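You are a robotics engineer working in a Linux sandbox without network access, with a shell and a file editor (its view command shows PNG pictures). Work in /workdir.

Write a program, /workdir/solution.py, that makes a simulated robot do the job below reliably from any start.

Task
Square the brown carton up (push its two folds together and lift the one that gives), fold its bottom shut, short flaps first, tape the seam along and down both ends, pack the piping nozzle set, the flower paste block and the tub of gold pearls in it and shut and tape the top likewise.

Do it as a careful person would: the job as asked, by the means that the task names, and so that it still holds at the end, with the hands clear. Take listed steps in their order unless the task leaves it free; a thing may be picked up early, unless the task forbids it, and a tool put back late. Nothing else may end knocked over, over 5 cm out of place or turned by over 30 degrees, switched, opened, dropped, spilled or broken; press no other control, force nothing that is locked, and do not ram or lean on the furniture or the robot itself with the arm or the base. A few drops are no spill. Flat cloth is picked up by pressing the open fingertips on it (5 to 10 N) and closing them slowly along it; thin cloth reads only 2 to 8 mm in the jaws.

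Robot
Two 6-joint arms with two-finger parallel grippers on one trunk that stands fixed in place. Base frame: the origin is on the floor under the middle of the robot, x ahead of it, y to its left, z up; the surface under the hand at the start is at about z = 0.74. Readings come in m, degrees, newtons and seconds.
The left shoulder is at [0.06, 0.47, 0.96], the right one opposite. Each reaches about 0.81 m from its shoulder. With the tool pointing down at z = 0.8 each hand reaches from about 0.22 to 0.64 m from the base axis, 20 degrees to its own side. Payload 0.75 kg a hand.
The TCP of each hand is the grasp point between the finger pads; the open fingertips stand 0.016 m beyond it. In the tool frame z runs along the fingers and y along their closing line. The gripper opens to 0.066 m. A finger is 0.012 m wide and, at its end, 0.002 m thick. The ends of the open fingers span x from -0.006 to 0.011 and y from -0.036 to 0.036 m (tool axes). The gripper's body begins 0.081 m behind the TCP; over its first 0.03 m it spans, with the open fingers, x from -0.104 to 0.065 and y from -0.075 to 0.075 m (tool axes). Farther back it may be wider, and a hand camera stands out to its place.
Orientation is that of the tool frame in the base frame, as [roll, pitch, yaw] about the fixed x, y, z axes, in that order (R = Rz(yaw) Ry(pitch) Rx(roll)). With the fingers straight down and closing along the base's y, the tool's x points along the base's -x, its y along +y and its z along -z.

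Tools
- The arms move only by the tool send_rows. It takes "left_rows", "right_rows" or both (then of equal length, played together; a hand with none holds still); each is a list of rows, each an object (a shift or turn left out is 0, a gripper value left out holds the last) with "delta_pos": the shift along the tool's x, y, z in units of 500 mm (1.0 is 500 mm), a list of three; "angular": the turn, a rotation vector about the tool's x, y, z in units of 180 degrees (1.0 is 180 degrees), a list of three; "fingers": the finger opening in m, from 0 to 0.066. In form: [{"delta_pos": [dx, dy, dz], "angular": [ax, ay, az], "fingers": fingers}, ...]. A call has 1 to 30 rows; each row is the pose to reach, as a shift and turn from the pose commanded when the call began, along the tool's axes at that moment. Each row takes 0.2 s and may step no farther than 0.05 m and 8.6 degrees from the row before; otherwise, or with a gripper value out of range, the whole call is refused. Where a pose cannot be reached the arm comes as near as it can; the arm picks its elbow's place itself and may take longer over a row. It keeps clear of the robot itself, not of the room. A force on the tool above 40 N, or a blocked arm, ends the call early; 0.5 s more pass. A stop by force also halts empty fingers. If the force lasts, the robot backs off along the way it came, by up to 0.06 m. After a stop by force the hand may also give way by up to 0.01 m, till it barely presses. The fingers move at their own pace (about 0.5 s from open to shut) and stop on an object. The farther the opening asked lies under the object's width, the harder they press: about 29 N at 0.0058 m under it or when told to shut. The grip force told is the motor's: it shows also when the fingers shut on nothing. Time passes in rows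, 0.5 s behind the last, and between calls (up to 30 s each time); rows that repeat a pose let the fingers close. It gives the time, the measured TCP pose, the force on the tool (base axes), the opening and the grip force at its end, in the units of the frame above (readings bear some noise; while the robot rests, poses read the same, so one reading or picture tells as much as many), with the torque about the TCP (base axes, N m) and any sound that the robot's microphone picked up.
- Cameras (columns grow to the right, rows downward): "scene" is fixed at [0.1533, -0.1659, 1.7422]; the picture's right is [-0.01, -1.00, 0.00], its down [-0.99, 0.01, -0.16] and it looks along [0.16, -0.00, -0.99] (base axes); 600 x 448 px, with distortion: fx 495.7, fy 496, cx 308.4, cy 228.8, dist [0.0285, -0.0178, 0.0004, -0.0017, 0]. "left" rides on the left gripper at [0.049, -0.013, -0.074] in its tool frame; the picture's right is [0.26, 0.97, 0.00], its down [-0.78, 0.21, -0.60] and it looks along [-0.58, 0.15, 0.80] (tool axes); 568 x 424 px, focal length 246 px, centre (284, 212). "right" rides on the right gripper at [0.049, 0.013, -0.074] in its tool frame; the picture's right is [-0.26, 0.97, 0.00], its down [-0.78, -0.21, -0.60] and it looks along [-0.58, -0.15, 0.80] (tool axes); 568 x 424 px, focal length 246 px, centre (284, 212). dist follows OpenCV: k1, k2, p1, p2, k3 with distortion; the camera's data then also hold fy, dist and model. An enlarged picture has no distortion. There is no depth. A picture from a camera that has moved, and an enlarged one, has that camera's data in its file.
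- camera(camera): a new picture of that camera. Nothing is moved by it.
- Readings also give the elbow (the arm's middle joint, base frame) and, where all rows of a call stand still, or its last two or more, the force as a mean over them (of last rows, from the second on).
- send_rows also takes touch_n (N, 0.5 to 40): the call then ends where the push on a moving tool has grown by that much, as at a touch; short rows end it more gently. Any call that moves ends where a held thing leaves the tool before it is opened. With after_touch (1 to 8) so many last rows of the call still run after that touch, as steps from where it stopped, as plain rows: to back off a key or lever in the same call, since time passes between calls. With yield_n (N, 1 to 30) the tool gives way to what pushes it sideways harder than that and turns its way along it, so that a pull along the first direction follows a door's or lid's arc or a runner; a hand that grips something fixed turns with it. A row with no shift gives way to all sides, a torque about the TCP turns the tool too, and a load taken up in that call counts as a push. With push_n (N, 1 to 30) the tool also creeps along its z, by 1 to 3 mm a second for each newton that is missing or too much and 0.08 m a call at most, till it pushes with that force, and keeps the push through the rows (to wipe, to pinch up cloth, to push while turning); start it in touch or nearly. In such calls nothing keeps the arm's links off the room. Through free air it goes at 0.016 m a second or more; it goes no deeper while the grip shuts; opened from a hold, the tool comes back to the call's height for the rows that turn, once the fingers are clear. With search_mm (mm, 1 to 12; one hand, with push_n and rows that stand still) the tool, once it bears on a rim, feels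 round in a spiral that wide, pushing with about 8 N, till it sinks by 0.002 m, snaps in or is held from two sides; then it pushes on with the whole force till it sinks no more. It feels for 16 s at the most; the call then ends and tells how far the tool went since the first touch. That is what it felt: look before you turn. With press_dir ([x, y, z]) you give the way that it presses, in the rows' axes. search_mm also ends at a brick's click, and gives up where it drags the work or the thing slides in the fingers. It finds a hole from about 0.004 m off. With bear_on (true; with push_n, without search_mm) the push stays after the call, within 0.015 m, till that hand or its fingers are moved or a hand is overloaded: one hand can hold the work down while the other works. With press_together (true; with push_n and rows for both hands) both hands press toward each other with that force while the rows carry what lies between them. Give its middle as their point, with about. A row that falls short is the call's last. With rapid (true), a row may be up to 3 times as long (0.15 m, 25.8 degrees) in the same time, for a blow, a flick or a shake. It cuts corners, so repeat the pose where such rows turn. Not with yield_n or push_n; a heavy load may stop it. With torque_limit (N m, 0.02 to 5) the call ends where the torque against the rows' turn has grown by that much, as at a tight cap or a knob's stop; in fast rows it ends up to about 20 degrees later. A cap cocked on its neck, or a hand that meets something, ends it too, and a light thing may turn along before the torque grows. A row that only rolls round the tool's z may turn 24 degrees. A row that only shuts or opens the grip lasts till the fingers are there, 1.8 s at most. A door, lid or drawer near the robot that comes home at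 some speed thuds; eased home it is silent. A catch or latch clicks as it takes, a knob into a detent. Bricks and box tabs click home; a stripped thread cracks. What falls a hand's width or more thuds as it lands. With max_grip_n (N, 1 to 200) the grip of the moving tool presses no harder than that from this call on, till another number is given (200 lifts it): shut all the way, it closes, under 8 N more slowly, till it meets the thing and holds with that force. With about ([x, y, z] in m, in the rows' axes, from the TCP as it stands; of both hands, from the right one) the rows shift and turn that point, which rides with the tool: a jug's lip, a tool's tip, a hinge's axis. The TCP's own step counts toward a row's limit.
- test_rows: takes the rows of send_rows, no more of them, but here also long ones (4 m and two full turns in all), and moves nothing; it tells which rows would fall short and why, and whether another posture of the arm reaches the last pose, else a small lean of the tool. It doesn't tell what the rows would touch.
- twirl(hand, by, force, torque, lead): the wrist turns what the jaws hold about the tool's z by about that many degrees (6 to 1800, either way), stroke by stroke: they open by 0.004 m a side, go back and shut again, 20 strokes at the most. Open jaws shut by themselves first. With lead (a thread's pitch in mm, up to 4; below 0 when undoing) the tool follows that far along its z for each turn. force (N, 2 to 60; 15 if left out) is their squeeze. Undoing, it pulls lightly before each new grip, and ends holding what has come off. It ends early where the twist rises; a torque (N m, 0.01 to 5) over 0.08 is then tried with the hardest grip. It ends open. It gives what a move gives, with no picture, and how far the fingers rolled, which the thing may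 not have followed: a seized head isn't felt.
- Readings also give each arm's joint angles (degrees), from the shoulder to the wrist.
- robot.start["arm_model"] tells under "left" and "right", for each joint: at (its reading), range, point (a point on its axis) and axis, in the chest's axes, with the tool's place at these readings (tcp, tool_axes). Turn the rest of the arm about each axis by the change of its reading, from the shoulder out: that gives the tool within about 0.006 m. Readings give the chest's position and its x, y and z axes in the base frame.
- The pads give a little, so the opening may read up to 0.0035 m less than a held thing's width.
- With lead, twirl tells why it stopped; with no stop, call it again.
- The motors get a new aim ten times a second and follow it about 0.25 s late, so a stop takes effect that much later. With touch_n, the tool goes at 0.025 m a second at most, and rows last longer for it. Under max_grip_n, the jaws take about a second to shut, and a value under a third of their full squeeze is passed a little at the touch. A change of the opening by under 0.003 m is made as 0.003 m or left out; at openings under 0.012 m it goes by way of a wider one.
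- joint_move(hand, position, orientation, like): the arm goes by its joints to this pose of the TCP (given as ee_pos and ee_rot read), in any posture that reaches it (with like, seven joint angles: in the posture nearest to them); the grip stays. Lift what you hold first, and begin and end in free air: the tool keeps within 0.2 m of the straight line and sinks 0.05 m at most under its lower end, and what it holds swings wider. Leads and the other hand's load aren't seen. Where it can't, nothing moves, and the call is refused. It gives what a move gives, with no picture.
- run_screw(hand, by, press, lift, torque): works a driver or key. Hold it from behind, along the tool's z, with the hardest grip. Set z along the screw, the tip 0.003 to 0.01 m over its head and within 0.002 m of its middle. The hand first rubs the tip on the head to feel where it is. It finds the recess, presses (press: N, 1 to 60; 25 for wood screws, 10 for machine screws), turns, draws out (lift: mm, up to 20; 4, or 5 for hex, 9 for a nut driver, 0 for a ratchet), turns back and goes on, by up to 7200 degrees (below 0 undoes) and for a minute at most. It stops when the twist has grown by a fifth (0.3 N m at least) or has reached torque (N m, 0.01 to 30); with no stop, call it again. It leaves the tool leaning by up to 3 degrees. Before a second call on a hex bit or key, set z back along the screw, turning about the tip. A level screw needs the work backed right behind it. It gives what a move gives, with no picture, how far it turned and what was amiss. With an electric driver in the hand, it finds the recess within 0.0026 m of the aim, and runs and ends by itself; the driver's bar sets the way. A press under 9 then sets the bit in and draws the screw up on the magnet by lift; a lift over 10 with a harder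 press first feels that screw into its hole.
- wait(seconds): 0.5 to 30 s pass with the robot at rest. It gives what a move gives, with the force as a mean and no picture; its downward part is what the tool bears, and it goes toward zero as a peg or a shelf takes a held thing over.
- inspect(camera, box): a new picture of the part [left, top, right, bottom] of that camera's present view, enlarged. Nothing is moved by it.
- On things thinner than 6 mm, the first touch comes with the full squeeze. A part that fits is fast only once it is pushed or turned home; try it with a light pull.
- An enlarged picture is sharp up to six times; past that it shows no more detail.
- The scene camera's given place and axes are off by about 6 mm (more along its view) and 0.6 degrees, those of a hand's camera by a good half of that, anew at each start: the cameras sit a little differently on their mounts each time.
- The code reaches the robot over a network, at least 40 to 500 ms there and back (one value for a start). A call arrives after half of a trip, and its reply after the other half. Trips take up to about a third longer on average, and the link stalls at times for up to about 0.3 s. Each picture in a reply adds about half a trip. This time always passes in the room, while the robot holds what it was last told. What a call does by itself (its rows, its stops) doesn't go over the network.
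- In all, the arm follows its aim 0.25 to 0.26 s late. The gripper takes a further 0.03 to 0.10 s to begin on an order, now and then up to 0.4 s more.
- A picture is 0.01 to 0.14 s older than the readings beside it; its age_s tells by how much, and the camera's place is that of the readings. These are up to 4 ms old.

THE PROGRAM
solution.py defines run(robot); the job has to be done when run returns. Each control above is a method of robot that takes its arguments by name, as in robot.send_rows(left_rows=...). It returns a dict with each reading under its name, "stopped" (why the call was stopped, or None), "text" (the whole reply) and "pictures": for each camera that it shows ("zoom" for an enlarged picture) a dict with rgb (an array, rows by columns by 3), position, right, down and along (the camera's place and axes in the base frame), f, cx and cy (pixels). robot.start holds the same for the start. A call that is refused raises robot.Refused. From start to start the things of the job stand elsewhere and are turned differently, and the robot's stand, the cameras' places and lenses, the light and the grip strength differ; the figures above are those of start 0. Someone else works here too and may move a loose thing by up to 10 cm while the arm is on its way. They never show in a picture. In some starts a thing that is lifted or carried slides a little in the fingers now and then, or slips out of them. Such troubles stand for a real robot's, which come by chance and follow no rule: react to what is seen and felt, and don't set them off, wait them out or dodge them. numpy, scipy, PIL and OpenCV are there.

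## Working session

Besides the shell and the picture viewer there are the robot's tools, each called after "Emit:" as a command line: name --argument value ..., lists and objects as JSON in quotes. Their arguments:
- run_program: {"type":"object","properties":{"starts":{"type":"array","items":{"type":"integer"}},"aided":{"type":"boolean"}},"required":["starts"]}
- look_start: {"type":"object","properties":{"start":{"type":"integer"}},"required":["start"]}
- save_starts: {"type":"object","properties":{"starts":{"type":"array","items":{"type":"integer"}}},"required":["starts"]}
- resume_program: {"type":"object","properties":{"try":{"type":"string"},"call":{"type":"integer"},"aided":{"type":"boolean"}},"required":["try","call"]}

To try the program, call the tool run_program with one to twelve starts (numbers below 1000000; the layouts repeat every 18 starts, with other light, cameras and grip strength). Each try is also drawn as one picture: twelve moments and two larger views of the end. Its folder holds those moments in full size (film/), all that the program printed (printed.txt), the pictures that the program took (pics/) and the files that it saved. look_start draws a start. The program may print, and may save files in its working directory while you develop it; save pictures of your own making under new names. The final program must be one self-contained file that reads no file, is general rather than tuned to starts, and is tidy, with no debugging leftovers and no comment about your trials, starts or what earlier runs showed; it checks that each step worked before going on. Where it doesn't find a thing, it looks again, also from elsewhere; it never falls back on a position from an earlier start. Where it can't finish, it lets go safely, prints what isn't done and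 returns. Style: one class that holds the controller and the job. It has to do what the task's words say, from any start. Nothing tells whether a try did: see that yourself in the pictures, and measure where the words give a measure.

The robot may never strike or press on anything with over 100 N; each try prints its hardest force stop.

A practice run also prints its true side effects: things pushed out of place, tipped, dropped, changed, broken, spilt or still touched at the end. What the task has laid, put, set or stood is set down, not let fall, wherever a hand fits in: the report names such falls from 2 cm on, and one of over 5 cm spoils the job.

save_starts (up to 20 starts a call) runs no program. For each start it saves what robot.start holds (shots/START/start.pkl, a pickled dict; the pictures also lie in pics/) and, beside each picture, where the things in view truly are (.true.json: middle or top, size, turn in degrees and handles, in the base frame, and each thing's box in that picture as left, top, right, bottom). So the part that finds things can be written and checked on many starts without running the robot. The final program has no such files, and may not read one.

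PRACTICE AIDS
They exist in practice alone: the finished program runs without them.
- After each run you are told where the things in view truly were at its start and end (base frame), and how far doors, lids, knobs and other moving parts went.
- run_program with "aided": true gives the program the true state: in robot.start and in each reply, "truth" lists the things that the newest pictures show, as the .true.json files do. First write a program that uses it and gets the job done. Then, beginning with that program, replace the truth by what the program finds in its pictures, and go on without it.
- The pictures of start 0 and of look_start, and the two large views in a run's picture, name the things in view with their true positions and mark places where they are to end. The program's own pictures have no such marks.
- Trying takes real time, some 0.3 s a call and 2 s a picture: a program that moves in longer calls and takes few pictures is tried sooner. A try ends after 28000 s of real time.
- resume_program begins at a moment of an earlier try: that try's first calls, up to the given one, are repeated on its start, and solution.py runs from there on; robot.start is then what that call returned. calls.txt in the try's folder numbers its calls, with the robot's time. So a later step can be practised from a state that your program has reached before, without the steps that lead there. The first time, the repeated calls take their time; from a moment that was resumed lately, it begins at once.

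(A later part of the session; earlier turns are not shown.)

Emit:
run_program --starts '[31,138,108,202,203,204,205,206,207,208,209,210]' --aided true

```text
start 31: the program ran to its end; ended at 1881 s after 927 calls; force stops 2, the hardest at 51 N; side effects: none; picture: runs/074_start31/film.png
truly, at the start (base frame, m): brown carton middle [0.445, -0.201, 0.742], turned -116.0 degrees; piping nozzle set middle [0.354, 0.029, 0.76], turned -83.0 degrees; brown carton inside top [0.405, -0.181, 0.818], turned -116.0 degrees; flower paste block middle [0.439, 0.005, 0.757], turned -93.0 degrees; tub of gold pearls middle [0.525, 0.002, 0.772], turned -73.0 degrees; brown carton left bottom flap middle [0.382, -0.137, 0.748], turned to 0.0 degrees (shut 90.0, open 0.0); brown carton front bottom flap middle [0.365, -0.162, 0.742], turned to 0.0 degrees (shut 90.0, open 0.0); brown carton back wall middle [0.38, -0.336, 0.751], turned to 178.0 degrees (shut 90.0, open 0.0); brown carton back bottom flap middle [0.3, -0.297, 0.751], turned to 0.0 degrees (shut 90.0, open 0.0); brown carton right wall middle [0.367, -0.363, 0.744], turned to 2.0 degrees (shut 90.0, open 0.0); brown carton right bottom flap middle [0.29, -0.326, 0.744], turned to -0.0 degrees (shut 90.0, open 0.0); brown carton left wall middle [0.458, -0.174, 0.748], turned to 2.0 degrees (shut 90.0, open 0.0); brown carton back top flap middle [0.46, -0.374, 0.751], turned to 0.0 degrees (shut 90.0, open 0.0); brown carton right top flap middle [0.443, -0.4, 0.744], turned to -0.0 degrees (shut 90.0, open 0.0); brown carton front top flap middle [0.525, -0.239, 0.742], turned to 0.0 degrees (shut 90.0, open 0.0); brown carton left top flap middle [0.535, -0.21, 0.748], turned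 to 0.0 degrees (shut 90.0, open 0.0)
truly, at the end (base frame, m): brown carton middle [0.315, -0.211, 0.792], turned 140.0 degrees; red tape gun middle [0.433, -0.579, 0.769], turned 12.0 degrees
truly, parts that move: brown carton left bottom flap turns from 90 (shut) to 0 (open) degrees: 0 at the start, 0 to 137.5 on the way, 89.7 at the end; brown carton front bottom flap turns from 90 (shut) to 0 (open) degrees: 0 at the start, -3.6 to 90.3 on the way, 90 at the end; brown carton back wall turns from 90 (shut) to 0 (open) degrees: 178 at the start, 45 to 178 on the way, 88 at the end; brown carton back bottom flap turns from 90 (shut) to 0 (open) degrees: 0 at the start, -23.1 to 90.3 on the way, 90 at the end; brown carton right wall turns from 90 (shut) to 0 (open) degrees: 2 at the start, 2 to 135 on the way, 92 at the end; brown carton right bottom flap turns from 90 (shut) to 0 (open) degrees: -0 at the start, -0 to 144.4 on the way, 89.7 at the end; brown carton left wall turns from 90 (shut) to 0 (open) degrees: 2 at the start, 2 to 135 on the way, 92 at the end; brown carton back top flap turns from 90 (shut) to 0 (open) degrees: 0 at the start, -27.8 to 90.3 on the way, 90.3 at the end

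start 138: the program ran to its end; ended at 1477 s after 743 calls; force stops 0; side effects: none; picture: runs/074_start138/film.png
truly, at the start (base frame, m): brown carton middle [0.346, -0.027, 0.742], turned -103.0 degrees; piping nozzle set middle [0.243, 0.197, 0.76], turned -85.0 degrees; brown carton inside top [0.302, -0.017, 0.818], turned -103.0 degrees; flower paste block middle [0.334, 0.194, 0.757], turned -75.0 degrees; tub of gold pearls middle [0.435, 0.198, 0.772], turned -106.0 degrees; brown carton back wall middle [0.312, -0.173, 0.751], turned to 178.0 degrees (shut 90.0, open 0.0); brown carton back top flap middle [0.398, -0.193, 0.751], turned to 0.0 degrees (shut 90.0, open 0.0); brown carton back bottom flap middle [0.225, -0.153, 0.751], turned to 0.0 degrees (shut 90.0, open 0.0); brown carton left wall middle [0.352, 0.002, 0.748], turned to 2.0 degrees (shut 90.0, open 0.0); brown carton front top flap middle [0.432, -0.047, 0.742], turned to 0.0 degrees (shut 90.0, open 0.0); brown carton left top flap middle [0.435, -0.017, 0.748], turned to 0.0 degrees (shut 90.0, open 0.0); brown carton front bottom flap middle [0.259, -0.007, 0.742], turned to 0.0 degrees (shut 90.0, open 0.0); brown carton left bottom flap middle [0.27, 0.021, 0.748], turned to 0.0 degrees (shut 90.0, open 0.0); carton leaflet middle [0.63, -0.135, 0.873], turned -91.0 degrees; red tape gun middle [0.349, -0.373, 0.769], turned 22.0 degrees
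truly, at the end (base frame, m): brown carton middle [0.304, -0.222, 0.792], turned 138.0 degrees
truly, parts that move: brown carton back wall turns from 90 (shut) to 0 (open) degrees: 178 at the start, 45 to 178 on the way, 89.6 at the end; brown carton back top flap turns from 90 (shut) to 0 (open) degrees: 0 at the start, -29.2 to 90.3 on the way, 90.2 at the end; brown carton back bottom flap turns from 90 (shut) to 0 (open) degrees: 0 at the start, -27.1 to 90.4 on the way, 90 at the end; brown carton left wall turns from 90 (shut) to 0 (open) degrees: 2 at the start, 2 to 135 on the way, 90.4 at the end; brown carton front top flap turns from 90 (shut) to 0 (open) degrees: 0 at the start, -28.9 to 90.3 on the way, 90.2 at the end; brown carton left top flap turns from 90 (shut) to 0 (open) degrees: 0 at the start, 0 to 138.8 on the way, 89.9 at the end; brown carton front bottom flap turns from 90 (shut) to 0 (open) degrees: 0 at the start, -4.5 to 90.4 on the way, 90 at the end; brown carton left bottom flap turns from 90 (shut) to 0 (open) degrees: 0 at the start, 0 to 131.5 on the way, 89.7 at the end

start 108: the program ran to its end; ended at 1704 s after 808 calls; force stops 0; side effects: none; picture: runs/074_start108/film.png
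truly, at the start (base frame, m): brown carton middle [0.32, -0.15, 0.742], turned -90.0 degrees; piping nozzle set middle [0.276, 0.102, 0.76], turned 77.0 degrees; brown carton inside top [0.275, -0.15, 0.818], turned -90.0 degrees; flower paste block middle [0.35, 0.075, 0.757], turned -90.0 degrees; tub of gold pearls middle [0.445, 0.055, 0.772], turned -90.0 degrees; brown carton left wall middle [0.32, -0.12, 0.748], turned to 2.0 degrees (shut 90.0, open 0.0); brown carton left top flap middle [0.405, -0.12, 0.748], turned to 0.0 degrees (shut 90.0, open 0.0); brown carton left bottom flap middle [0.235, -0.12, 0.748], turned to 0.0 degrees (shut 90.0, open 0.0); brown carton front top flap middle [0.409, -0.15, 0.742], turned to 0.0 degrees (shut 90.0, open 0.0); brown carton back wall middle [0.32, -0.3, 0.751], turned to 178.0 degrees (shut 90.0, open 0.0); brown carton back top flap middle [0.409, -0.3, 0.751], turned to 0.0 degrees (shut 90.0, open 0.0); brown carton front bottom flap middle [0.231, -0.15, 0.742], turned to 0.0 degrees (shut 90.0, open 0.0); brown carton right wall middle [0.32, -0.33, 0.744], turned to 2.0 degrees (shut 90.0, open 0.0); brown carton right top flap middle [0.405, -0.33, 0.744], turned to -0.0 degrees (shut 90.0, open 0.0); brown carton back bottom flap middle [0.231, -0.3, 0.751], turned to 0.0 degrees (shut 90.0, open 0.0); brown carton right bottom flap middle [0.235, -0.33, 0.744], turned to -0.0 degrees (shut 90.0, open 0.0)
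truly, at the end (base frame, m): brown carton middle [0.302, -0.198, 0.792], turned 141.0 degrees; red tape gun middle [0.346, -0.544, 0.769], turned 10.0 degrees
truly, parts that move: brown carton left wall turns from 90 (shut) to 0 (open) degrees: 2 at the start, 2 to 135 on the way, 92.1 at the end; brown carton left top flap turns from 90 (shut) to 0 (open) degrees: 0 at the start, 0 to 138.8 on the way, 89.9 at the end; brown carton left bottom flap turns from 90 (shut) to 0 (open) degrees: 0 at the start, 0 to 136.7 on the way, 89.7 at the end; brown carton front top flap turns from 90 (shut) to 0 (open) degrees: 0 at the start, -28.4 to 90.3 on the way, 90.1 at the end; brown carton back wall turns from 90 (shut) to 0 (open) degrees: 178 at the start, 45 to 178 on the way, 87.9 at the end; brown carton back top flap turns from 90 (shut) to 0 (open) degrees: 0 at the start, -28.9 to 90.3 on the way, 90.2 at the end; brown carton front bottom flap turns from 90 (shut) to 0 (open) degrees: 0 at the start, -2.4 to 90.4 on the way, 90 at the end; brown carton right wall turns from 90 (shut) to 0 (open) degrees: 2 at the start, 2 to 135 on the way, 92.1 at the end

start 202: the program ran to its end; ended at 1187 s after 598 calls; force stops 0; side effects: none; picture: runs/074_start202/film.png
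truly, at the start (base frame, m): brown carton middle [0.361, -0.096, 0.742], turned -90.0 degrees; piping nozzle set middle [0.286, 0.167, 0.76], turned 114.0 degrees; brown carton inside top [0.316, -0.096, 0.818], turned -90.0 degrees; flower paste block middle [0.398, 0.14, 0.757], turned -172.0 degrees; tub of gold pearls middle [0.491, 0.114, 0.772], turned -91.0 degrees; brown carton back wall middle [0.361, -0.246, 0.751], turned to 178.0 degrees (shut 90.0, open 0.0); brown carton back top flap middle [0.449, -0.246, 0.751], turned to 0.0 degrees (shut 90.0, open 0.0); brown carton back bottom flap middle [0.272, -0.246, 0.751], turned to 0.0 degrees (shut 90.0, open 0.0); brown carton left wall middle [0.361, -0.066, 0.748], turned to 2.0 degrees (shut 90.0, open 0.0); brown carton front top flap middle [0.45, -0.096, 0.742], turned to 0.0 degrees (shut 90.0, open 0.0); brown carton left top flap middle [0.446, -0.066, 0.748], turned to 0.0 degrees (shut 90.0, open 0.0); brown carton front bottom flap middle [0.272, -0.096, 0.742], turned to 0.0 degrees (shut 90.0, open 0.0); brown carton left bottom flap middle [0.276, -0.066, 0.748], turned to 0.0 degrees (shut 90.0, open 0.0); carton leaflet middle [0.682, -0.145, 0.873], turned -96.0 degrees; red tape gun middle [0.415, -0.482, 0.769], turned -2.0 degrees
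truly, at the end (base frame, m): brown carton middle [0.299, -0.204, 0.792], turned 138.0 degrees; red tape gun middle [0.417, -0.486, 0.769], turned -2.0 degrees
truly, parts that move: brown carton back wall turns from 90 (shut) to 0 (open) degrees: 178 at the start, 45 to 178 on the way, 87.9 at the end; brown carton back top flap turns from 90 (shut) to 0 (open) degrees: 0 at the start, -29.4 to 90.3 on the way, 90.3 at the end; brown carton back bottom flap turns from 90 (shut) to 0 (open) degrees: 0 at the start, -27.7 to 90.3 on the way, 90 at the end; brown carton left wall turns from 90 (shut) to 0 (open) degrees: 2 at the start, 2 to 135 on the way, 92.1 at the end; brown carton front top flap turns from 90 (shut) to 0 (open) degrees: 0 at the start, -28.7 to 90.3 on the way, 90.2 at the end; brown carton left top flap turns from 90 (shut) to 0 (open) degrees: 0 at the start, 0 to 138.8 on the way, 90 at the end; brown carton front bottom flap turns from 90 (shut) to 0 (open) degrees: 0 at the start, -1.1 to 90.4 on the way, 90 at the end; brown carton left bottom flap turns from 90 (shut) to 0 (open) degrees: 0 at the start, 0 to 138.5 on the way, 89.7 at the end

start 203: the program ran to its end; ended at 1203 s after 581 calls; force stops 0; side effects: none; picture: runs/074_start203/film.png
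truly, at the start (base frame, m): brown carton middle [0.32, -0.05, 0.742], turned -90.0 degrees; piping nozzle set middle [0.23, 0.166, 0.76], turned -111.0 degrees; brown carton inside top [0.275, -0.05, 0.818], turned -90.0 degrees; flower paste block middle [0.336, 0.212, 0.757], turned -60.0 degrees; tub of gold pearls middle [0.445, 0.155, 0.772], turned -90.0 degrees; brown carton left wall middle [0.32, -0.02, 0.748], turned to 2.0 degrees (shut 90.0, open 0.0); brown carton back wall middle [0.32, -0.2, 0.751], turned to 178.0 degrees (shut 90.0, open 0.0); brown carton left top flap middle [0.405, -0.02, 0.748], turned to 0.0 degrees (shut 90.0, open 0.0); brown carton front top flap middle [0.409, -0.05, 0.742], turned to 0.0 degrees (shut 90.0, open 0.0); brown carton back top flap middle [0.409, -0.2, 0.751], turned to 0.0 degrees (shut 90.0, open 0.0); brown carton left bottom flap middle [0.235, -0.02, 0.748], turned to 0.0 degrees (shut 90.0, open 0.0); brown carton front bottom flap middle [0.231, -0.05, 0.742], turned to 0.0 degrees (shut 90.0, open 0.0); brown carton back bottom flap middle [0.231, -0.2, 0.751], turned to 0.0 degrees (shut 90.0, open 0.0); carton leaflet middle [0.64, -0.125, 0.873], turned -90.0 degrees; red tape gun middle [0.345, -0.445, 0.769], turned 10.0 degrees
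truly, at the end (base frame, m): brown carton middle [0.288, -0.208, 0.792], turned 137.0 degrees; red tape gun middle [0.346, -0.444, 0.769], turned 10.0 degrees
truly, parts that move: brown carton left wall turns from 90 (shut) to 0 (open) degrees: 2 at the start, 2 to 135 on the way, 92.1 at the end; brown carton back wall turns from 90 (shut) to 0 (open) degrees: 178 at the start, 45 to 178 on the way, 87.9 at the end; brown carton left top flap turns from 90 (shut) to 0 (open) degrees: 0 at the start, 0 to 138.8 on the way, 90 at the end; brown carton front top flap turns from 90 (shut) to 0 (open) degrees: 0 at the start, -27.2 to 90.3 on the way, 90.2 at the end; brown carton back top flap turns from 90 (shut) to 0 (open) degrees: 0 at the start, -28.8 to 90.3 on the way, 90.3 at the end; brown carton left bottom flap turns from 90 (shut) to 0 (open) degrees: 0 at the start, 0 to 141.9 on the way, 89.7 at the end; brown carton front bottom flap turns from 90 (shut) to 0 (open) degrees: 0 at the start, -5.2 to 90.3 on the way, 90 at the end; brown carton back bottom flap turns from 90 (shut) to 0 (open) degrees: 0 at the start, -23.9 to 90.3 on the way, 90 at the end

start 204: the program ran to its end; ended at 783 s after 433 calls; force stops 0; side effects: kit nozzles is still touched; kit nozzles was dropped, not set down; piping nozzle set was let fall 19 cm into its place; picture: runs/074_start204/film.png
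truly, at the start (base frame, m): brown carton middle [0.451, -0.134, 0.742], turned -91.0 degrees; piping nozzle set middle [0.331, 0.064, 0.76], turned 118.0 degrees; brown carton inside top [0.406, -0.133, 0.818], turned -91.0 degrees; flower paste block middle [0.442, 0.145, 0.757], turned -42.0 degrees; tub of gold pearls middle [0.561, 0.1, 0.772], turned -102.0 degrees; brown carton back bottom flap middle [0.358, -0.282, 0.751], turned to 0.0 degrees (shut 90.0, open 0.0); brown carton front bottom flap middle [0.362, -0.132, 0.742], turned to 0.0 degrees (shut 90.0, open 0.0); brown carton back wall middle [0.447, -0.284, 0.751], turned to 178.0 degrees (shut 90.0, open 0.0); brown carton left bottom flap middle [0.367, -0.102, 0.748], turned to 0.0 degrees (shut 90.0, open 0.0); brown carton left wall middle [0.452, -0.104, 0.748], turned to 2.0 degrees (shut 90.0, open 0.0); brown carton back top flap middle [0.536, -0.286, 0.751], turned to 0.0 degrees (shut 90.0, open 0.0); brown carton front top flap middle [0.54, -0.137, 0.742], turned to 0.0 degrees (shut 90.0, open 0.0); brown carton left top flap middle [0.537, -0.106, 0.748], turned to 0.0 degrees (shut 90.0, open 0.0); red tape gun middle [0.456, -0.496, 0.769], turned 16.0 degrees; carton leaflet middle [0.759, -0.135, 0.873], turned -79.0 degrees
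truly, at the end (base frame, m): brown carton middle [0.284, -0.001, 0.792], turned 140.0 degrees; piping nozzle set middle [0.321, 0.271, 0.766], turned 5.0 degrees; brown carton inside top [0.334, 0.057, 0.748], turned 140.0 degrees; flower paste block middle [0.524, 0.353, 0.757], turned -89.0 degrees; tub of gold pearls middle [0.518, 0.257, 0.772], turned -137.0 degrees; brown carton right wall middle [0.255, 0.125, 0.792], turned to 92.4 degrees (shut 90.0, open 0.0); brown carton back wall middle [0.389, 0.112, 0.792], turned to 87.6 degrees (shut 90.0, open 0.0); brown carton right bottom flap middle [0.283, 0.099, 0.745], turned to 89.8 degrees (shut 90.0, open 0.0); brown carton right top flap middle [0.255, 0.124, 0.877], turned to 0.0 degrees (shut 90.0, open 0.0); brown carton back top flap middle [0.394, 0.119, 0.88], turned to -13.3 degrees (shut 90.0, open 0.0); brown carton back bottom flap middle [0.364, 0.083, 0.742], turned to 90.1 degrees (shut 90.0, open 0.0); brown carton front bottom flap middle [0.309, 0.028, 0.742], turned to 90.0 degrees (shut 90.0, open 0.0); brown carton left bottom flap middle [0.39, 0.012, 0.745], turned to 89.8 degrees (shut 90.0, open 0.0); brown carton left wall middle [0.418, -0.014, 0.792], turned to 92.4 degrees (shut 90.0, open 0.0); brown carton front top flap middle [0.279, -0.008, 0.88], turned to -13.1 degrees (shut 90.0, open 0.0); brown carton left top flap middle [0.418, -0.014, 0.877], turned to 0.0 degrees (shut 90.0, open 0.0)
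truly, parts that move: brown carton back bottom flap turns from 90 (shut) to 0 (open) degrees: 0 at the start, -26.7 to 90.3 on the way, 90.1 at the end; brown carton front bottom flap turns from 90 (shut) to 0 (open) degrees: 0 at the start, -0.7 to 90.3 on the way, 90 at the end; brown carton back wall turns from 90 (shut) to 0 (open) degrees: 178 at the start, 45 to 178 on the way, 87.6 at the end; brown carton left bottom flap turns from 90 (shut) to 0 (open) degrees: 0 at the start, -0.1 to 139.3 on the way, 89.8 at the end; brown carton left wall turns from 90 (shut) to 0 (open) degrees: 2 at the start, 2 to 135 on the way, 92.4 at the end; brown carton back top flap turns from 90 (shut) to 0 (open) degrees: 0 at the start, -28.8 to 1.3 on the way, -13.3 at the end; brown carton front top flap turns from 90 (shut) to 0 (open) degrees: 0 at the start, -27.5 to 3 on the way, -13.1 at the end; brown carton left top flap turns from 90 (shut) to 0 (open) degrees: 0 at the start, 0 to 0 on the way, 0 at the end
FAIL Setback('the piping nozzle set is not in the jaws') ['pick:1329', 'check_item:1314', 'check_grip:1087', 'expect:2251', 'expect:1084']

start 205: the program ran to its end; ended at 1845 s after 887 calls; force stops 0; side effects: none; picture: runs/074_start205/film.png
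truly, at the start (base frame, m): piping nozzle set middle [0.406, 0.011, 0.76], turned 168.0 degrees; brown carton inside top [0.471, -0.192, 0.818], turned -124.0 degrees; flower paste block middle [0.519, 0.045, 0.757], turned -83.0 degrees; tub of gold pearls middle [0.6, 0.086, 0.772], turned -97.0 degrees; brown carton back bottom flap middle [0.349, -0.291, 0.751], turned to 0.0 degrees (shut 90.0, open 0.0); brown carton back wall middle [0.423, -0.341, 0.751], turned to 178.0 degrees (shut 90.0, open 0.0); brown carton right bottom flap middle [0.336, -0.318, 0.744], turned to -0.0 degrees (shut 90.0, open 0.0); brown carton right wall middle [0.406, -0.366, 0.744], turned to 2.0 degrees (shut 90.0, open 0.0); brown carton back top flap middle [0.496, -0.391, 0.751], turned to 0.0 degrees (shut 90.0, open 0.0); brown carton right top flap middle [0.476, -0.414, 0.744], turned to -0.0 degrees (shut 90.0, open 0.0); brown carton front bottom flap middle [0.434, -0.167, 0.742], turned to 0.0 degrees (shut 90.0, open 0.0); brown carton left bottom flap middle [0.454, -0.144, 0.748], turned to 0.0 degrees (shut 90.0, open 0.0); brown carton left wall middle [0.524, -0.192, 0.748], turned to 2.0 degrees (shut 90.0, open 0.0); brown carton front top flap middle [0.581, -0.267, 0.742], turned to 0.0 degrees (shut 90.0, open 0.0); brown carton left top flap middle [0.594, -0.24, 0.748], turned to 0.0 degrees (shut 90.0, open 0.0); red tape gun middle [0.502, -0.554, 0.769], turned 14.0 degrees
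truly, at the end (base frame, m): brown carton middle [0.322, -0.21, 0.792], turned 141.0 degrees
truly, parts that move: brown carton back bottom flap turns from 90 (shut) to 0 (open) degrees: 0 at the start, -23.8 to 90.3 on the way, 90 at the end; brown carton back wall turns from 90 (shut) to 0 (open) degrees: 178 at the start, 45 to 178 on the way, 87.7 at the end; brown carton right bottom flap turns from 90 (shut) to 0 (open) degrees: -0 at the start, -0 to 146.2 on the way, 89.7 at the end; brown carton right wall turns from 90 (shut) to 0 (open) degrees: 2 at the start, 2 to 135 on the way, 92.3 at the end; brown carton back top flap turns from 90 (shut) to 0 (open) degrees: 0 at the start, -26.8 to 90.3 on the way, 90.3 at the end; brown carton right top flap turns from 90 (shut) to 0 (open) degrees: -0 at the start, -0 to 132.1 on the way, 90 at the end; brown carton front bottom flap turns from 90 (shut) to 0 (open) degrees: 0 at the start, -3.4 to 90.3 on the way, 90 at the end; brown carton left bottom flap turns from 90 (shut) to 0 (open) degrees: 0 at the start, 0 to 146.5 on the way, 89.7 at the end

start 206: the program ran to its end; ended at 1520 s after 783 calls; force stops 0; side effects: none; picture: runs/074_start206/film.png
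truly, at the start (base frame, m): brown carton middle [0.318, -0.072, 0.742], turned -119.0 degrees; piping nozzle set middle [0.239, 0.158, 0.76], turned -105.0 degrees; brown carton inside top [0.279, -0.05, 0.818], turned -119.0 degrees; flower paste block middle [0.346, 0.152, 0.757], turned 69.0 degrees; tub of gold pearls middle [0.466, 0.174, 0.772], turned -113.0 degrees; red tape gun middle [0.335, -0.44, 0.769], turned 1.0 degrees; brown carton left bottom flap middle [0.259, -0.004, 0.748], turned to 0.0 degrees (shut 90.0, open 0.0); brown carton left wall middle [0.333, -0.046, 0.748], turned to 2.0 degrees (shut 90.0, open 0.0); brown carton front bottom flap middle [0.241, -0.029, 0.742], turned to 0.0 degrees (shut 90.0, open 0.0); brown carton back top flap middle [0.322, -0.246, 0.751], turned to 0.0 degrees (shut 90.0, open 0.0); brown carton left top flap middle [0.407, -0.088, 0.748], turned to 0.0 degrees (shut 90.0, open 0.0); brown carton front top flap middle [0.395, -0.116, 0.742], turned to 0.0 degrees (shut 90.0, open 0.0); brown carton back wall middle [0.244, -0.203, 0.751], turned to 178.0 degrees (shut 90.0, open 0.0); carton leaflet middle [0.579, -0.124, 0.873], turned -92.0 degrees; brown carton back bottom flap middle [0.167, -0.159, 0.751], turned to 0.0 degrees (shut 90.0, open 0.0)
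truly, at the end (base frame, m): brown carton middle [0.308, -0.205, 0.792], turned 152.0 degrees; red tape gun middle [0.336, -0.441, 0.769], turned 2.0 degrees
truly, parts that move: brown carton left bottom flap turns from 90 (shut) to 0 (open) degrees: 0 at the start, 0 to 145 on the way, 89.7 at the end; brown carton left wall turns from 90 (shut) to 0 (open) degrees: 2 at the start, 2 to 135 on the way, 92 at the end; brown carton front bottom flap turns from 90 (shut) to 0 (open) degrees: 0 at the start, -3.1 to 90.4 on the way, 90 at the end; brown carton back top flap turns from 90 (shut) to 0 (open) degrees: 0 at the start, -27.8 to 90.3 on the way, 90.3 at the end; brown carton left top flap turns from 90 (shut) to 0 (open) degrees: 0 at the start, 0 to 138.9 on the way, 90 at the end; brown carton front top flap turns from 90 (shut) to 0 (open) degrees: 0 at the start, -26.7 to 90.3 on the way, 90.2 at the end; brown carton back wall turns from 90 (shut) to 0 (open) degrees: 178 at the start, 45 to 178 on the way, 88 at the end; brown carton back bottom flap turns from 90 (shut) to 0 (open) degrees: 0 at the start, -25.5 to 90.4 on the way, 90 at the end

start 207: the program ran to its end; ended at 1412 s after 807 calls; force stops 0; side effects: none; picture: runs/074_start207/film.png
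truly, at the start (base frame, m): brown carton middle [0.395, -0.206, 0.742], turned -121.0 degrees; piping nozzle set middle [0.283, 0.085, 0.76], turned -71.0 degrees; brown carton inside top [0.356, -0.183, 0.818], turned -121.0 degrees; flower paste block middle [0.405, 0.045, 0.757], turned -61.0 degrees; tub of gold pearls middle [0.495, 0.05, 0.772], turned -99.0 degrees; brown carton back top flap middle [0.393, -0.38, 0.751], turned to 0.0 degrees (shut 90.0, open 0.0); brown carton back wall middle [0.317, -0.334, 0.751], turned to 178.0 degrees (shut 90.0, open 0.0); brown carton front top flap middle [0.471, -0.252, 0.742], turned to 0.0 degrees (shut 90.0, open 0.0); brown carton left top flap middle [0.483, -0.224, 0.748], turned to 0.0 degrees (shut 90.0, open 0.0); brown carton left wall middle [0.41, -0.18, 0.748], turned to 2.0 degrees (shut 90.0, open 0.0); brown carton back bottom flap middle [0.241, -0.288, 0.751], turned to 0.0 degrees (shut 90.0, open 0.0); brown carton front bottom flap middle [0.319, -0.16, 0.742], turned to 0.0 degrees (shut 90.0, open 0.0); brown carton left bottom flap middle [0.338, -0.136, 0.748], turned to 0.0 degrees (shut 90.0, open 0.0); red tape gun middle [0.393, -0.547, 0.769], turned 13.0 degrees; carton leaflet middle [0.701, -0.301, 0.873], turned -89.0 degrees
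truly, at the end (base frame, m): brown carton middle [0.322, -0.214, 0.792], turned 145.0 degrees; red tape gun middle [0.394, -0.549, 0.769], turned 12.0 degrees
truly, parts that move: brown carton back top flap turns from 90 (shut) to 0 (open) degrees: 0 at the start, -27.7 to 90.3 on the way, 90.3 at the end; brown carton back wall turns from 90 (shut) to 0 (open) degrees: 178 at the start, 45 to 178 on the way, 87.9 at the end; brown carton front top flap turns from 90 (shut) to 0 (open) degrees: 0 at the start, -26.5 to 90.3 on the way, 90.2 at the end; brown carton left top flap turns from 90 (shut) to 0 (open) degrees: 0 at the start, 0 to 138.8 on the way, 90 at the end; brown carton left wall turns from 90 (shut) to 0 (open) degrees: 2 at the start, 2 to 135 on the way, 92.1 at the end; brown carton back bottom flap turns from 90 (shut) to 0 (open) degrees: 0 at the start, -21.9 to 90.4 on the way, 90 at the end; brown carton front bottom flap turns from 90 (shut) to 0 (open) degrees: 0 at the start, -3.9 to 90.3 on the way, 90 at the end; brown carton left bottom flap turns from 90 (shut) to 0 (open) degrees: 0 at the start, -0.4 to 134.7 on the way, 89.7 at the end

start 208: the program ran to its end; ended at 1092 s after 620 calls; force stops 3, the hardest at 51 N; side effects: none; picture: runs/074_start208/film.png
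truly, at the start (base frame, m): brown carton middle [0.352, -0.018, 0.742], turned -101.0 degrees; piping nozzle set middle [0.284, 0.248, 0.76], turned 39.0 degrees; brown carton inside top [0.308, -0.01, 0.818], turned -101.0 degrees; flower paste block middle [0.398, 0.242, 0.757], turned -127.0 degrees; tub of gold pearls middle [0.494, 0.216, 0.772], turned -70.0 degrees; brown carton left wall middle [0.357, 0.012, 0.748], turned to 2.0 degrees (shut 90.0, open 0.0); brown carton back wall middle [0.324, -0.165, 0.751], turned to 178.0 degrees (shut 90.0, open 0.0); brown carton left bottom flap middle [0.274, 0.027, 0.748], turned to 0.0 degrees (shut 90.0, open 0.0); brown carton left top flap middle [0.441, -0.004, 0.748], turned to 0.0 degrees (shut 90.0, open 0.0); brown carton front bottom flap middle [0.264, -0.002, 0.742], turned to 0.0 degrees (shut 90.0, open 0.0); brown carton front top flap middle [0.439, -0.034, 0.742], turned to 0.0 degrees (shut 90.0, open 0.0); brown carton back bottom flap middle [0.237, -0.149, 0.751], turned to 0.0 degrees (shut 90.0, open 0.0); brown carton back top flap middle [0.412, -0.181, 0.751], turned to 0.0 degrees (shut 90.0, open 0.0); red tape gun middle [0.389, -0.362, 0.769], turned 20.0 degrees; carton leaflet middle [0.708, -0.068, 0.873], turned -92.0 degrees
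truly, at the end (base frame, m): brown carton middle [0.308, -0.203, 0.866], turned -37.0 degrees; piping nozzle set middle [0.428, 0.346, 0.76], turned 90.0 degrees; brown carton inside top [0.355, -0.142, 0.911], turned -37.0 degrees; flower paste block middle [0.518, 0.345, 0.757], turned -90.0 degrees; brown carton front bottom flap middle [0.332, -0.172, 0.917], turned to 90.0 degrees (shut 90.0, open 0.0); brown carton right bottom flap middle [0.406, -0.182, 0.913], turned to 90.0 degrees (shut 90.0, open 0.0); brown carton left bottom flap middle [0.299, -0.097, 0.913], turned to 90.0 degrees (shut 90.0, open 0.0); brown carton left wall middle [0.267, -0.075, 0.866], turned to 92.4 degrees (shut 90.0, open 0.0); brown carton right wall middle [0.438, -0.204, 0.866], turned to 92.4 degrees (shut 90.0, open 0.0); brown carton back bottom flap middle [0.373, -0.107, 0.917], turned to 90.3 degrees (shut 90.0, open 0.0); red tape gun middle [0.452, -0.447, 0.769], turned 35.0 degrees; brown carton back wall middle [0.396, -0.077, 0.866], turned to 87.6 degrees (shut 90.0, open 0.0); brown carton front top flap middle [0.309, -0.202, 0.778], turned to 1.0 degrees (shut 90.0, open 0.0); brown carton left top flap middle [0.267, -0.075, 0.782], turned to -0.0 degrees (shut 90.0, open 0.0); brown carton back top flap middle [0.396, -0.077, 0.778], turned to 0.8 degrees (shut 90.0, open 0.0)
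truly, parts that move: brown carton left wall turns from 90 (shut) to 0 (open) degrees: 2 at the start, 2 to 135 on the way, 92.4 at the end; brown carton back wall turns from 90 (shut) to 0 (open) degrees: 178 at the start, 45 to 178 on the way, 87.6 at the end; brown carton left bottom flap turns from 90 (shut) to 0 (open) degrees: 0 at the start, 0 to 148.8 on the way, 90 at the end; brown carton left top flap turns from 90 (shut) to 0 (open) degrees: 0 at the start, 0 to 0 on the way, -0 at the end; brown carton front bottom flap turns from 90 (shut) to 0 (open) degrees: 0 at the start, -3.1 to 90.3 on the way, 90 at the end; brown carton front top flap turns from 90 (shut) to 0 (open) degrees: 0 at the start, -0.7 to 3.3 on the way, 1 at the end; brown carton back bottom flap turns from 90 (shut) to 0 (open) degrees: 0 at the start, -24.7 to 90.4 on the way, 90.3 at the end; brown carton back top flap turns from 90 (shut) to 0 (open) degrees: 0 at the start, -1.7 to 1.7 on the way, 0.8 at the end
FAIL Setback('the tape does not cover the seam and both ends') ['attempt:1158', 'tape_seam:1963', 'check_tape:1943', 'expect:2251', 'expect:1084']

start 209: the program ran to its end; ended at 1099 s after 591 calls; force stops 0; side effects: none; picture: runs/074_start209/film.png
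truly, at the start (base frame, m): brown carton middle [0.32, -0.1, 0.742], turned -90.0 degrees; piping nozzle set middle [0.239, 0.066, 0.76], turned -116.0 degrees; brown carton inside top [0.275, -0.1, 0.818], turned -90.0 degrees; flower paste block middle [0.366, 0.084, 0.757], turned 67.0 degrees; tub of gold pearls middle [0.445, 0.105, 0.772], turned -90.0 degrees; brown carton back top flap middle [0.409, -0.25, 0.751], turned to 0.0 degrees (shut 90.0, open 0.0); brown carton back wall middle [0.32, -0.25, 0.751], turned to 178.0 degrees (shut 90.0, open 0.0); carton leaflet middle [0.64, -0.175, 0.873], turned -90.0 degrees; brown carton front top flap middle [0.409, -0.1, 0.742], turned to 0.0 degrees (shut 90.0, open 0.0); brown carton back bottom flap middle [0.231, -0.25, 0.751], turned to 0.0 degrees (shut 90.0, open 0.0); red tape gun middle [0.345, -0.495, 0.769], turned 10.0 degrees; brown carton left top flap middle [0.405, -0.07, 0.748], turned to 0.0 degrees (shut 90.0, open 0.0); brown carton left wall middle [0.32, -0.07, 0.748], turned to 2.0 degrees (shut 90.0, open 0.0); brown carton left bottom flap middle [0.235, -0.07, 0.748], turned to 0.0 degrees (shut 90.0, open 0.0); brown carton front bottom flap middle [0.231, -0.1, 0.742], turned to 0.0 degrees (shut 90.0, open 0.0)
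truly, at the end (base frame, m): brown carton middle [0.29, -0.207, 0.792], turned 139.0 degrees; red tape gun middle [0.346, -0.495, 0.769], turned 10.0 degrees
truly, parts that move: brown carton back top flap turns from 90 (shut) to 0 (open) degrees: 0 at the start, -27.4 to 90.3 on the way, 90.3 at the end; brown carton back wall turns from 90 (shut) to 0 (open) degrees: 178 at the start, 45 to 178 on the way, 87.8 at the end; brown carton front top flap turns from 90 (shut) to 0 (open) degrees: 0 at the start, -29 to 90.3 on the way, 90.2 at the end; brown carton back bottom flap turns from 90 (shut) to 0 (open) degrees: 0 at the start, -26.2 to 90.3 on the way, 90 at the end; brown carton left top flap turns from 90 (shut) to 0 (open) degrees: 0 at the start, 0 to 138.9 on the way, 90 at the end; brown carton left wall turns from 90 (shut) to 0 (open) degrees: 2 at the start, 2 to 135 on the way, 92.2 at the end; brown carton left bottom flap turns from 90 (shut) to 0 (open) degrees: 0 at the start, -0.2 to 141.5 on the way, 89.7 at the end; brown carton front bottom flap turns from 90 (shut) to 0 (open) degrees: 0 at the start, -3.4 to 90.3 on the way, 90 at the end

start 210: the program ran to its end; ended at 1032 s after 597 calls; force stops 0; side effects: none; picture: runs/074_start210/film.png
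truly, at the start (base frame, m): brown carton middle [0.346, -0.027, 0.742], turned -103.0 degrees; piping nozzle set middle [0.243, 0.197, 0.76], turned -85.0 degrees; brown carton inside top [0.302, -0.017, 0.818], turned -103.0 degrees; flower paste block middle [0.334, 0.194, 0.757], turned -75.0 degrees; tub of gold pearls middle [0.435, 0.198, 0.772], turned -106.0 degrees; brown carton left wall middle [0.352, 0.002, 0.748], turned to 2.0 degrees (shut 90.0, open 0.0); brown carton back wall middle [0.312, -0.173, 0.751], turned to 178.0 degrees (shut 90.0, open 0.0); brown carton left top flap middle [0.435, -0.017, 0.748], turned to 0.0 degrees (shut 90.0, open 0.0); brown carton front top flap middle [0.432, -0.047, 0.742], turned to 0.0 degrees (shut 90.0, open 0.0); brown carton back top flap middle [0.398, -0.193, 0.751], turned to 0.0 degrees (shut 90.0, open 0.0); brown carton left bottom flap middle [0.27, 0.021, 0.748], turned to 0.0 degrees (shut 90.0, open 0.0); brown carton front bottom flap middle [0.259, -0.007, 0.742], turned to 0.0 degrees (shut 90.0, open 0.0); brown carton back bottom flap middle [0.225, -0.153, 0.751], turned to 0.0 degrees (shut 90.0, open 0.0); carton leaflet middle [0.63, -0.135, 0.873], turned -91.0 degrees; red tape gun middle [0.349, -0.373, 0.769], turned 22.0 degrees
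truly, at the end (base frame, m): brown carton middle [0.299, -0.217, 0.792], turned 138.0 degrees
truly, parts that move: brown carton left wall turns from 90 (shut) to 0 (open) degrees: 2 at the start, 2 to 135 on the way, 91.3 at the end; brown carton back wall turns from 90 (shut) to 0 (open) degrees: 178 at the start, 45 to 178 on the way, 88.7 at the end; brown carton left top flap turns from 90 (shut) to 0 (open) degrees: 0 at the start, 0 to 138.9 on the way, 90 at the end; brown carton front top flap turns from 90 (shut) to 0 (open) degrees: 0 at the start, -29.7 to 90.3 on the way, 90.2 at the end; brown carton back top flap turns from 90 (shut) to 0 (open) degrees: 0 at the start, -28.5 to 90.3 on the way, 90.3 at the end; brown carton left bottom flap turns from 90 (shut) to 0 (open) degrees: 0 at the start, 0 to 142.6 on the way, 89.7 at the end; brown carton front bottom flap turns from 90 (shut) to 0 (open) degrees: 0 at the start, -2.6 to 90.4 on the way, 90 at the end; brown carton back bottom flap turns from 90 (shut) to 0 (open) degrees: 0 at the start, -26.7 to 90.4 on the way, 90 at the end
```

```bash
cd /workdir; cat tools/e.sh; for s in 31 138 108 202 203 204 205 206 207 208 209 210; do echo "== $s"; grep -a "^[a-z_]*: \|FAIL\|STOP" runs/074_start$s/out.txt | cut -c1-130; grep -ao "[a-z_]*: the [a-z' ]*" runs/074_start$s/out.txt | sort | uniq -c | head -0; done
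```

```text
#!/bin/bash
# e.sh run : only marks, setbacks, stops
for r in "$@"; do echo -n "$r: "; tr '\n' '|' < /workdir/runs/$r/out.txt | grep -oE "MARK [0-9][a-z]* [0-9]+|STOP [0-9]+ [^|]*|[a-z_]+: [^|]*|!thud|FAIL[^|]*" | sed 's/MARK /M/; s/the force on the tool passed its limit/force/; s/stopped in row [0-9]* //; s/(the readings.*//' | cut -c1-80 | tr '\n' '|'; echo; done
== 31
  STOP 398 row 8 (right hand): the force on the tool passed its limit 
tape_seam: stopped in row 8 (right hand): the force on the tool passed its limit at 51 N (the readings are from after the stop)
  STOP 504 row 10 (right hand): the force on the tool passed its limit
tape_seam: stopped in row 10 (right hand): the force on the tool passed its limit at 40 N (the readings are from after the stop)
== 138
== 108
tape_seam: the tape does not cover the seam and both ends
== 202
== 203
== 204
!thud   STOP 355 row 5 (left hand): the held thing left the tool; the comman
pack: stopped in row 5 (left hand): the held thing left the tool
pack: the piping nozzle set lies awkwardly
pack: the piping nozzle set is not in the jaws
pack: the piping nozzle set is not in the jaws
pack: the piping nozzle set is not in the jaws
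pack: the piping nozzle set is not in the jaws
pack: the piping nozzle set is not in the jaws
pack: the piping nozzle set is not in the jaws
FAIL Setback('the piping nozzle set is not in the jaws') ['pick:1329', 'check_item:1314', 'check_grip:1087', 'expect:2251', 'expec
== 205
tape_seam: the tape does not cover the seam and both ends
tape_seam: the tape does not cover the seam and both ends
== 206
  STOP 51 row 3 (left hand): the held thing left the tool; the comman
park: stopped in row 3 (left hand): the held thing left the tool
tape_seam: the tape does not cover the seam and both ends
== 207
tape_seam: the tape does not cover the seam and both ends
tape_seam: the tape does not cover the seam and both ends
== 208
park: the flower paste block is not in the jaws
  STOP 319 row 9 (right hand): the force on the tool passed its limit 
tape_seam: stopped in row 9 (right hand): the force on the tool passed its limit at 40 N (the readings are from after the stop)
  STOP 422 row 8 (right hand): the force on the tool passed its limit 
tape_seam: stopped in row 8 (right hand): the force on the tool passed its limit at 40 N (the readings are from after the stop)
  STOP 514 row 9 (right hand): the force on the tool passed its limit 
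tape_seam: stopped in row 9 (right hand): the force on the tool passed its limit at 51 N (the readings are from after the stop)
tape_seam: the tape does not cover the seam and both ends
FAIL Setback('the tape does not cover the seam and both ends') ['attempt:1158', 'tape_seam:1963', 'check_tape:1943', 'expect:2251'
== 209
== 210
```

```bash
cd /workdir && cat tools/tp.py; python3 tools/tp.py 074_start208 2>/dev/null | cut -c1-420 | head -70
```

```text
import re,sys
for r in sys.argv[1:]:
    s=open(f'/workdir/runs/{r}/out.txt').read(); s=re.sub(r' +',' ',s).replace('[ ','[')
    print(r,re.findall(r'roll (\[.*?\] \S+)',s),re.findall(r'cal (\[.*?\])',s),re.findall(r'hover tape (\[.*?\])',s)[:2])
    for m in re.finditer(r'T(-?\d+)/\S+ \S+>(-?\d+),(-?\d+),(-?\d+)\S* TRUE \[(.*?)\] th\S+ dw \[(.*?)\] box \[(.*?)\] (-?\d+)|tape ([lr]) (\[.*?\] \[.*?\])|(tape_seam: .{25})',s):
        if m.group(1):
            t=list(map(int,m.group(5).split())); b=list(map(int,m.group(7).split())); rd=[int(m.group(k)) for k in(2,3,4)]
            if t[0]<-110: print('\n ',end='')
            print(f'T{m.group(1)} {t[0]},{t[1]},{t[2]} e{t[0]-rd[0]},{t[1]-rd[1]},{t[2]-rd[2]} y{m.group(8)}',end=' | ')
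        elif m.group(9): print('\n   ',m.group(9),m.group(10),end='')
        else: print('\n   ',m.group(11),end='')
    print()
074_start208 ['[-3 -1] 1.0', '[-3 -3] 1.0', '[-3 -3] 1.0', '[4 -3] 1.0'] ['[-0. 7. 1.]'] ['[5 7 0]', '[6 3 1]']

 T26 -118,-2,2 e8,0,3 y0 | T20 -76,-9,64 e13,-8,5 y0 | T-55 125,-64,46 e28,-66,-1 y0 | T-55 126,-75,34 e31,-77,3 y0 | T-55 127,-81,8 e34,-82,2 y0 | 
    tape_seam: stopped in row 9 (right h
 T30 -120,-3,3 e6,0,3 y0 | T24 -75,-12,65 e15,-11,8 y0 | T-55 123,-54,47 e23,-56,-1 y0 | T-55 126,-63,32 e23,-63,0 y0 | T-55 127,-70,9 e28,-71,1 y0 | 
    tape_seam: stopped in row 8 (right h
 T30 -120,-4,2 e7,-3,3 y0 | T24 -76,-12,64 e14,-10,7 y0 | T-55 125,-53,46 e24,-54,-3 y0 | T-55 126,-63,34 e26,-65,0 y0 | T-55 126,-69,10 e29,-69,0 y0 | 
    tape_seam: stopped in row 9 (right h
 T30 -119,-6,5 e8,-4,6 y0 | T24 -75,-7,65 e14,-5,9 y0 | T-55 123,-50,45 e9,-50,4 y0 | T-55 124,-56,30 e13,-57,3 y0 | T-55 125,-61,4 e16,-61,4 y0 | 
    l [2 3 3 2 3 2 3 2 2] [0 0 0 0 0 0 0 0]
    r [3 3 3 3 3 3 3 3 3] [5 5 5 5 5 5 4 0]
    tape_seam: the tape does not cover t
```

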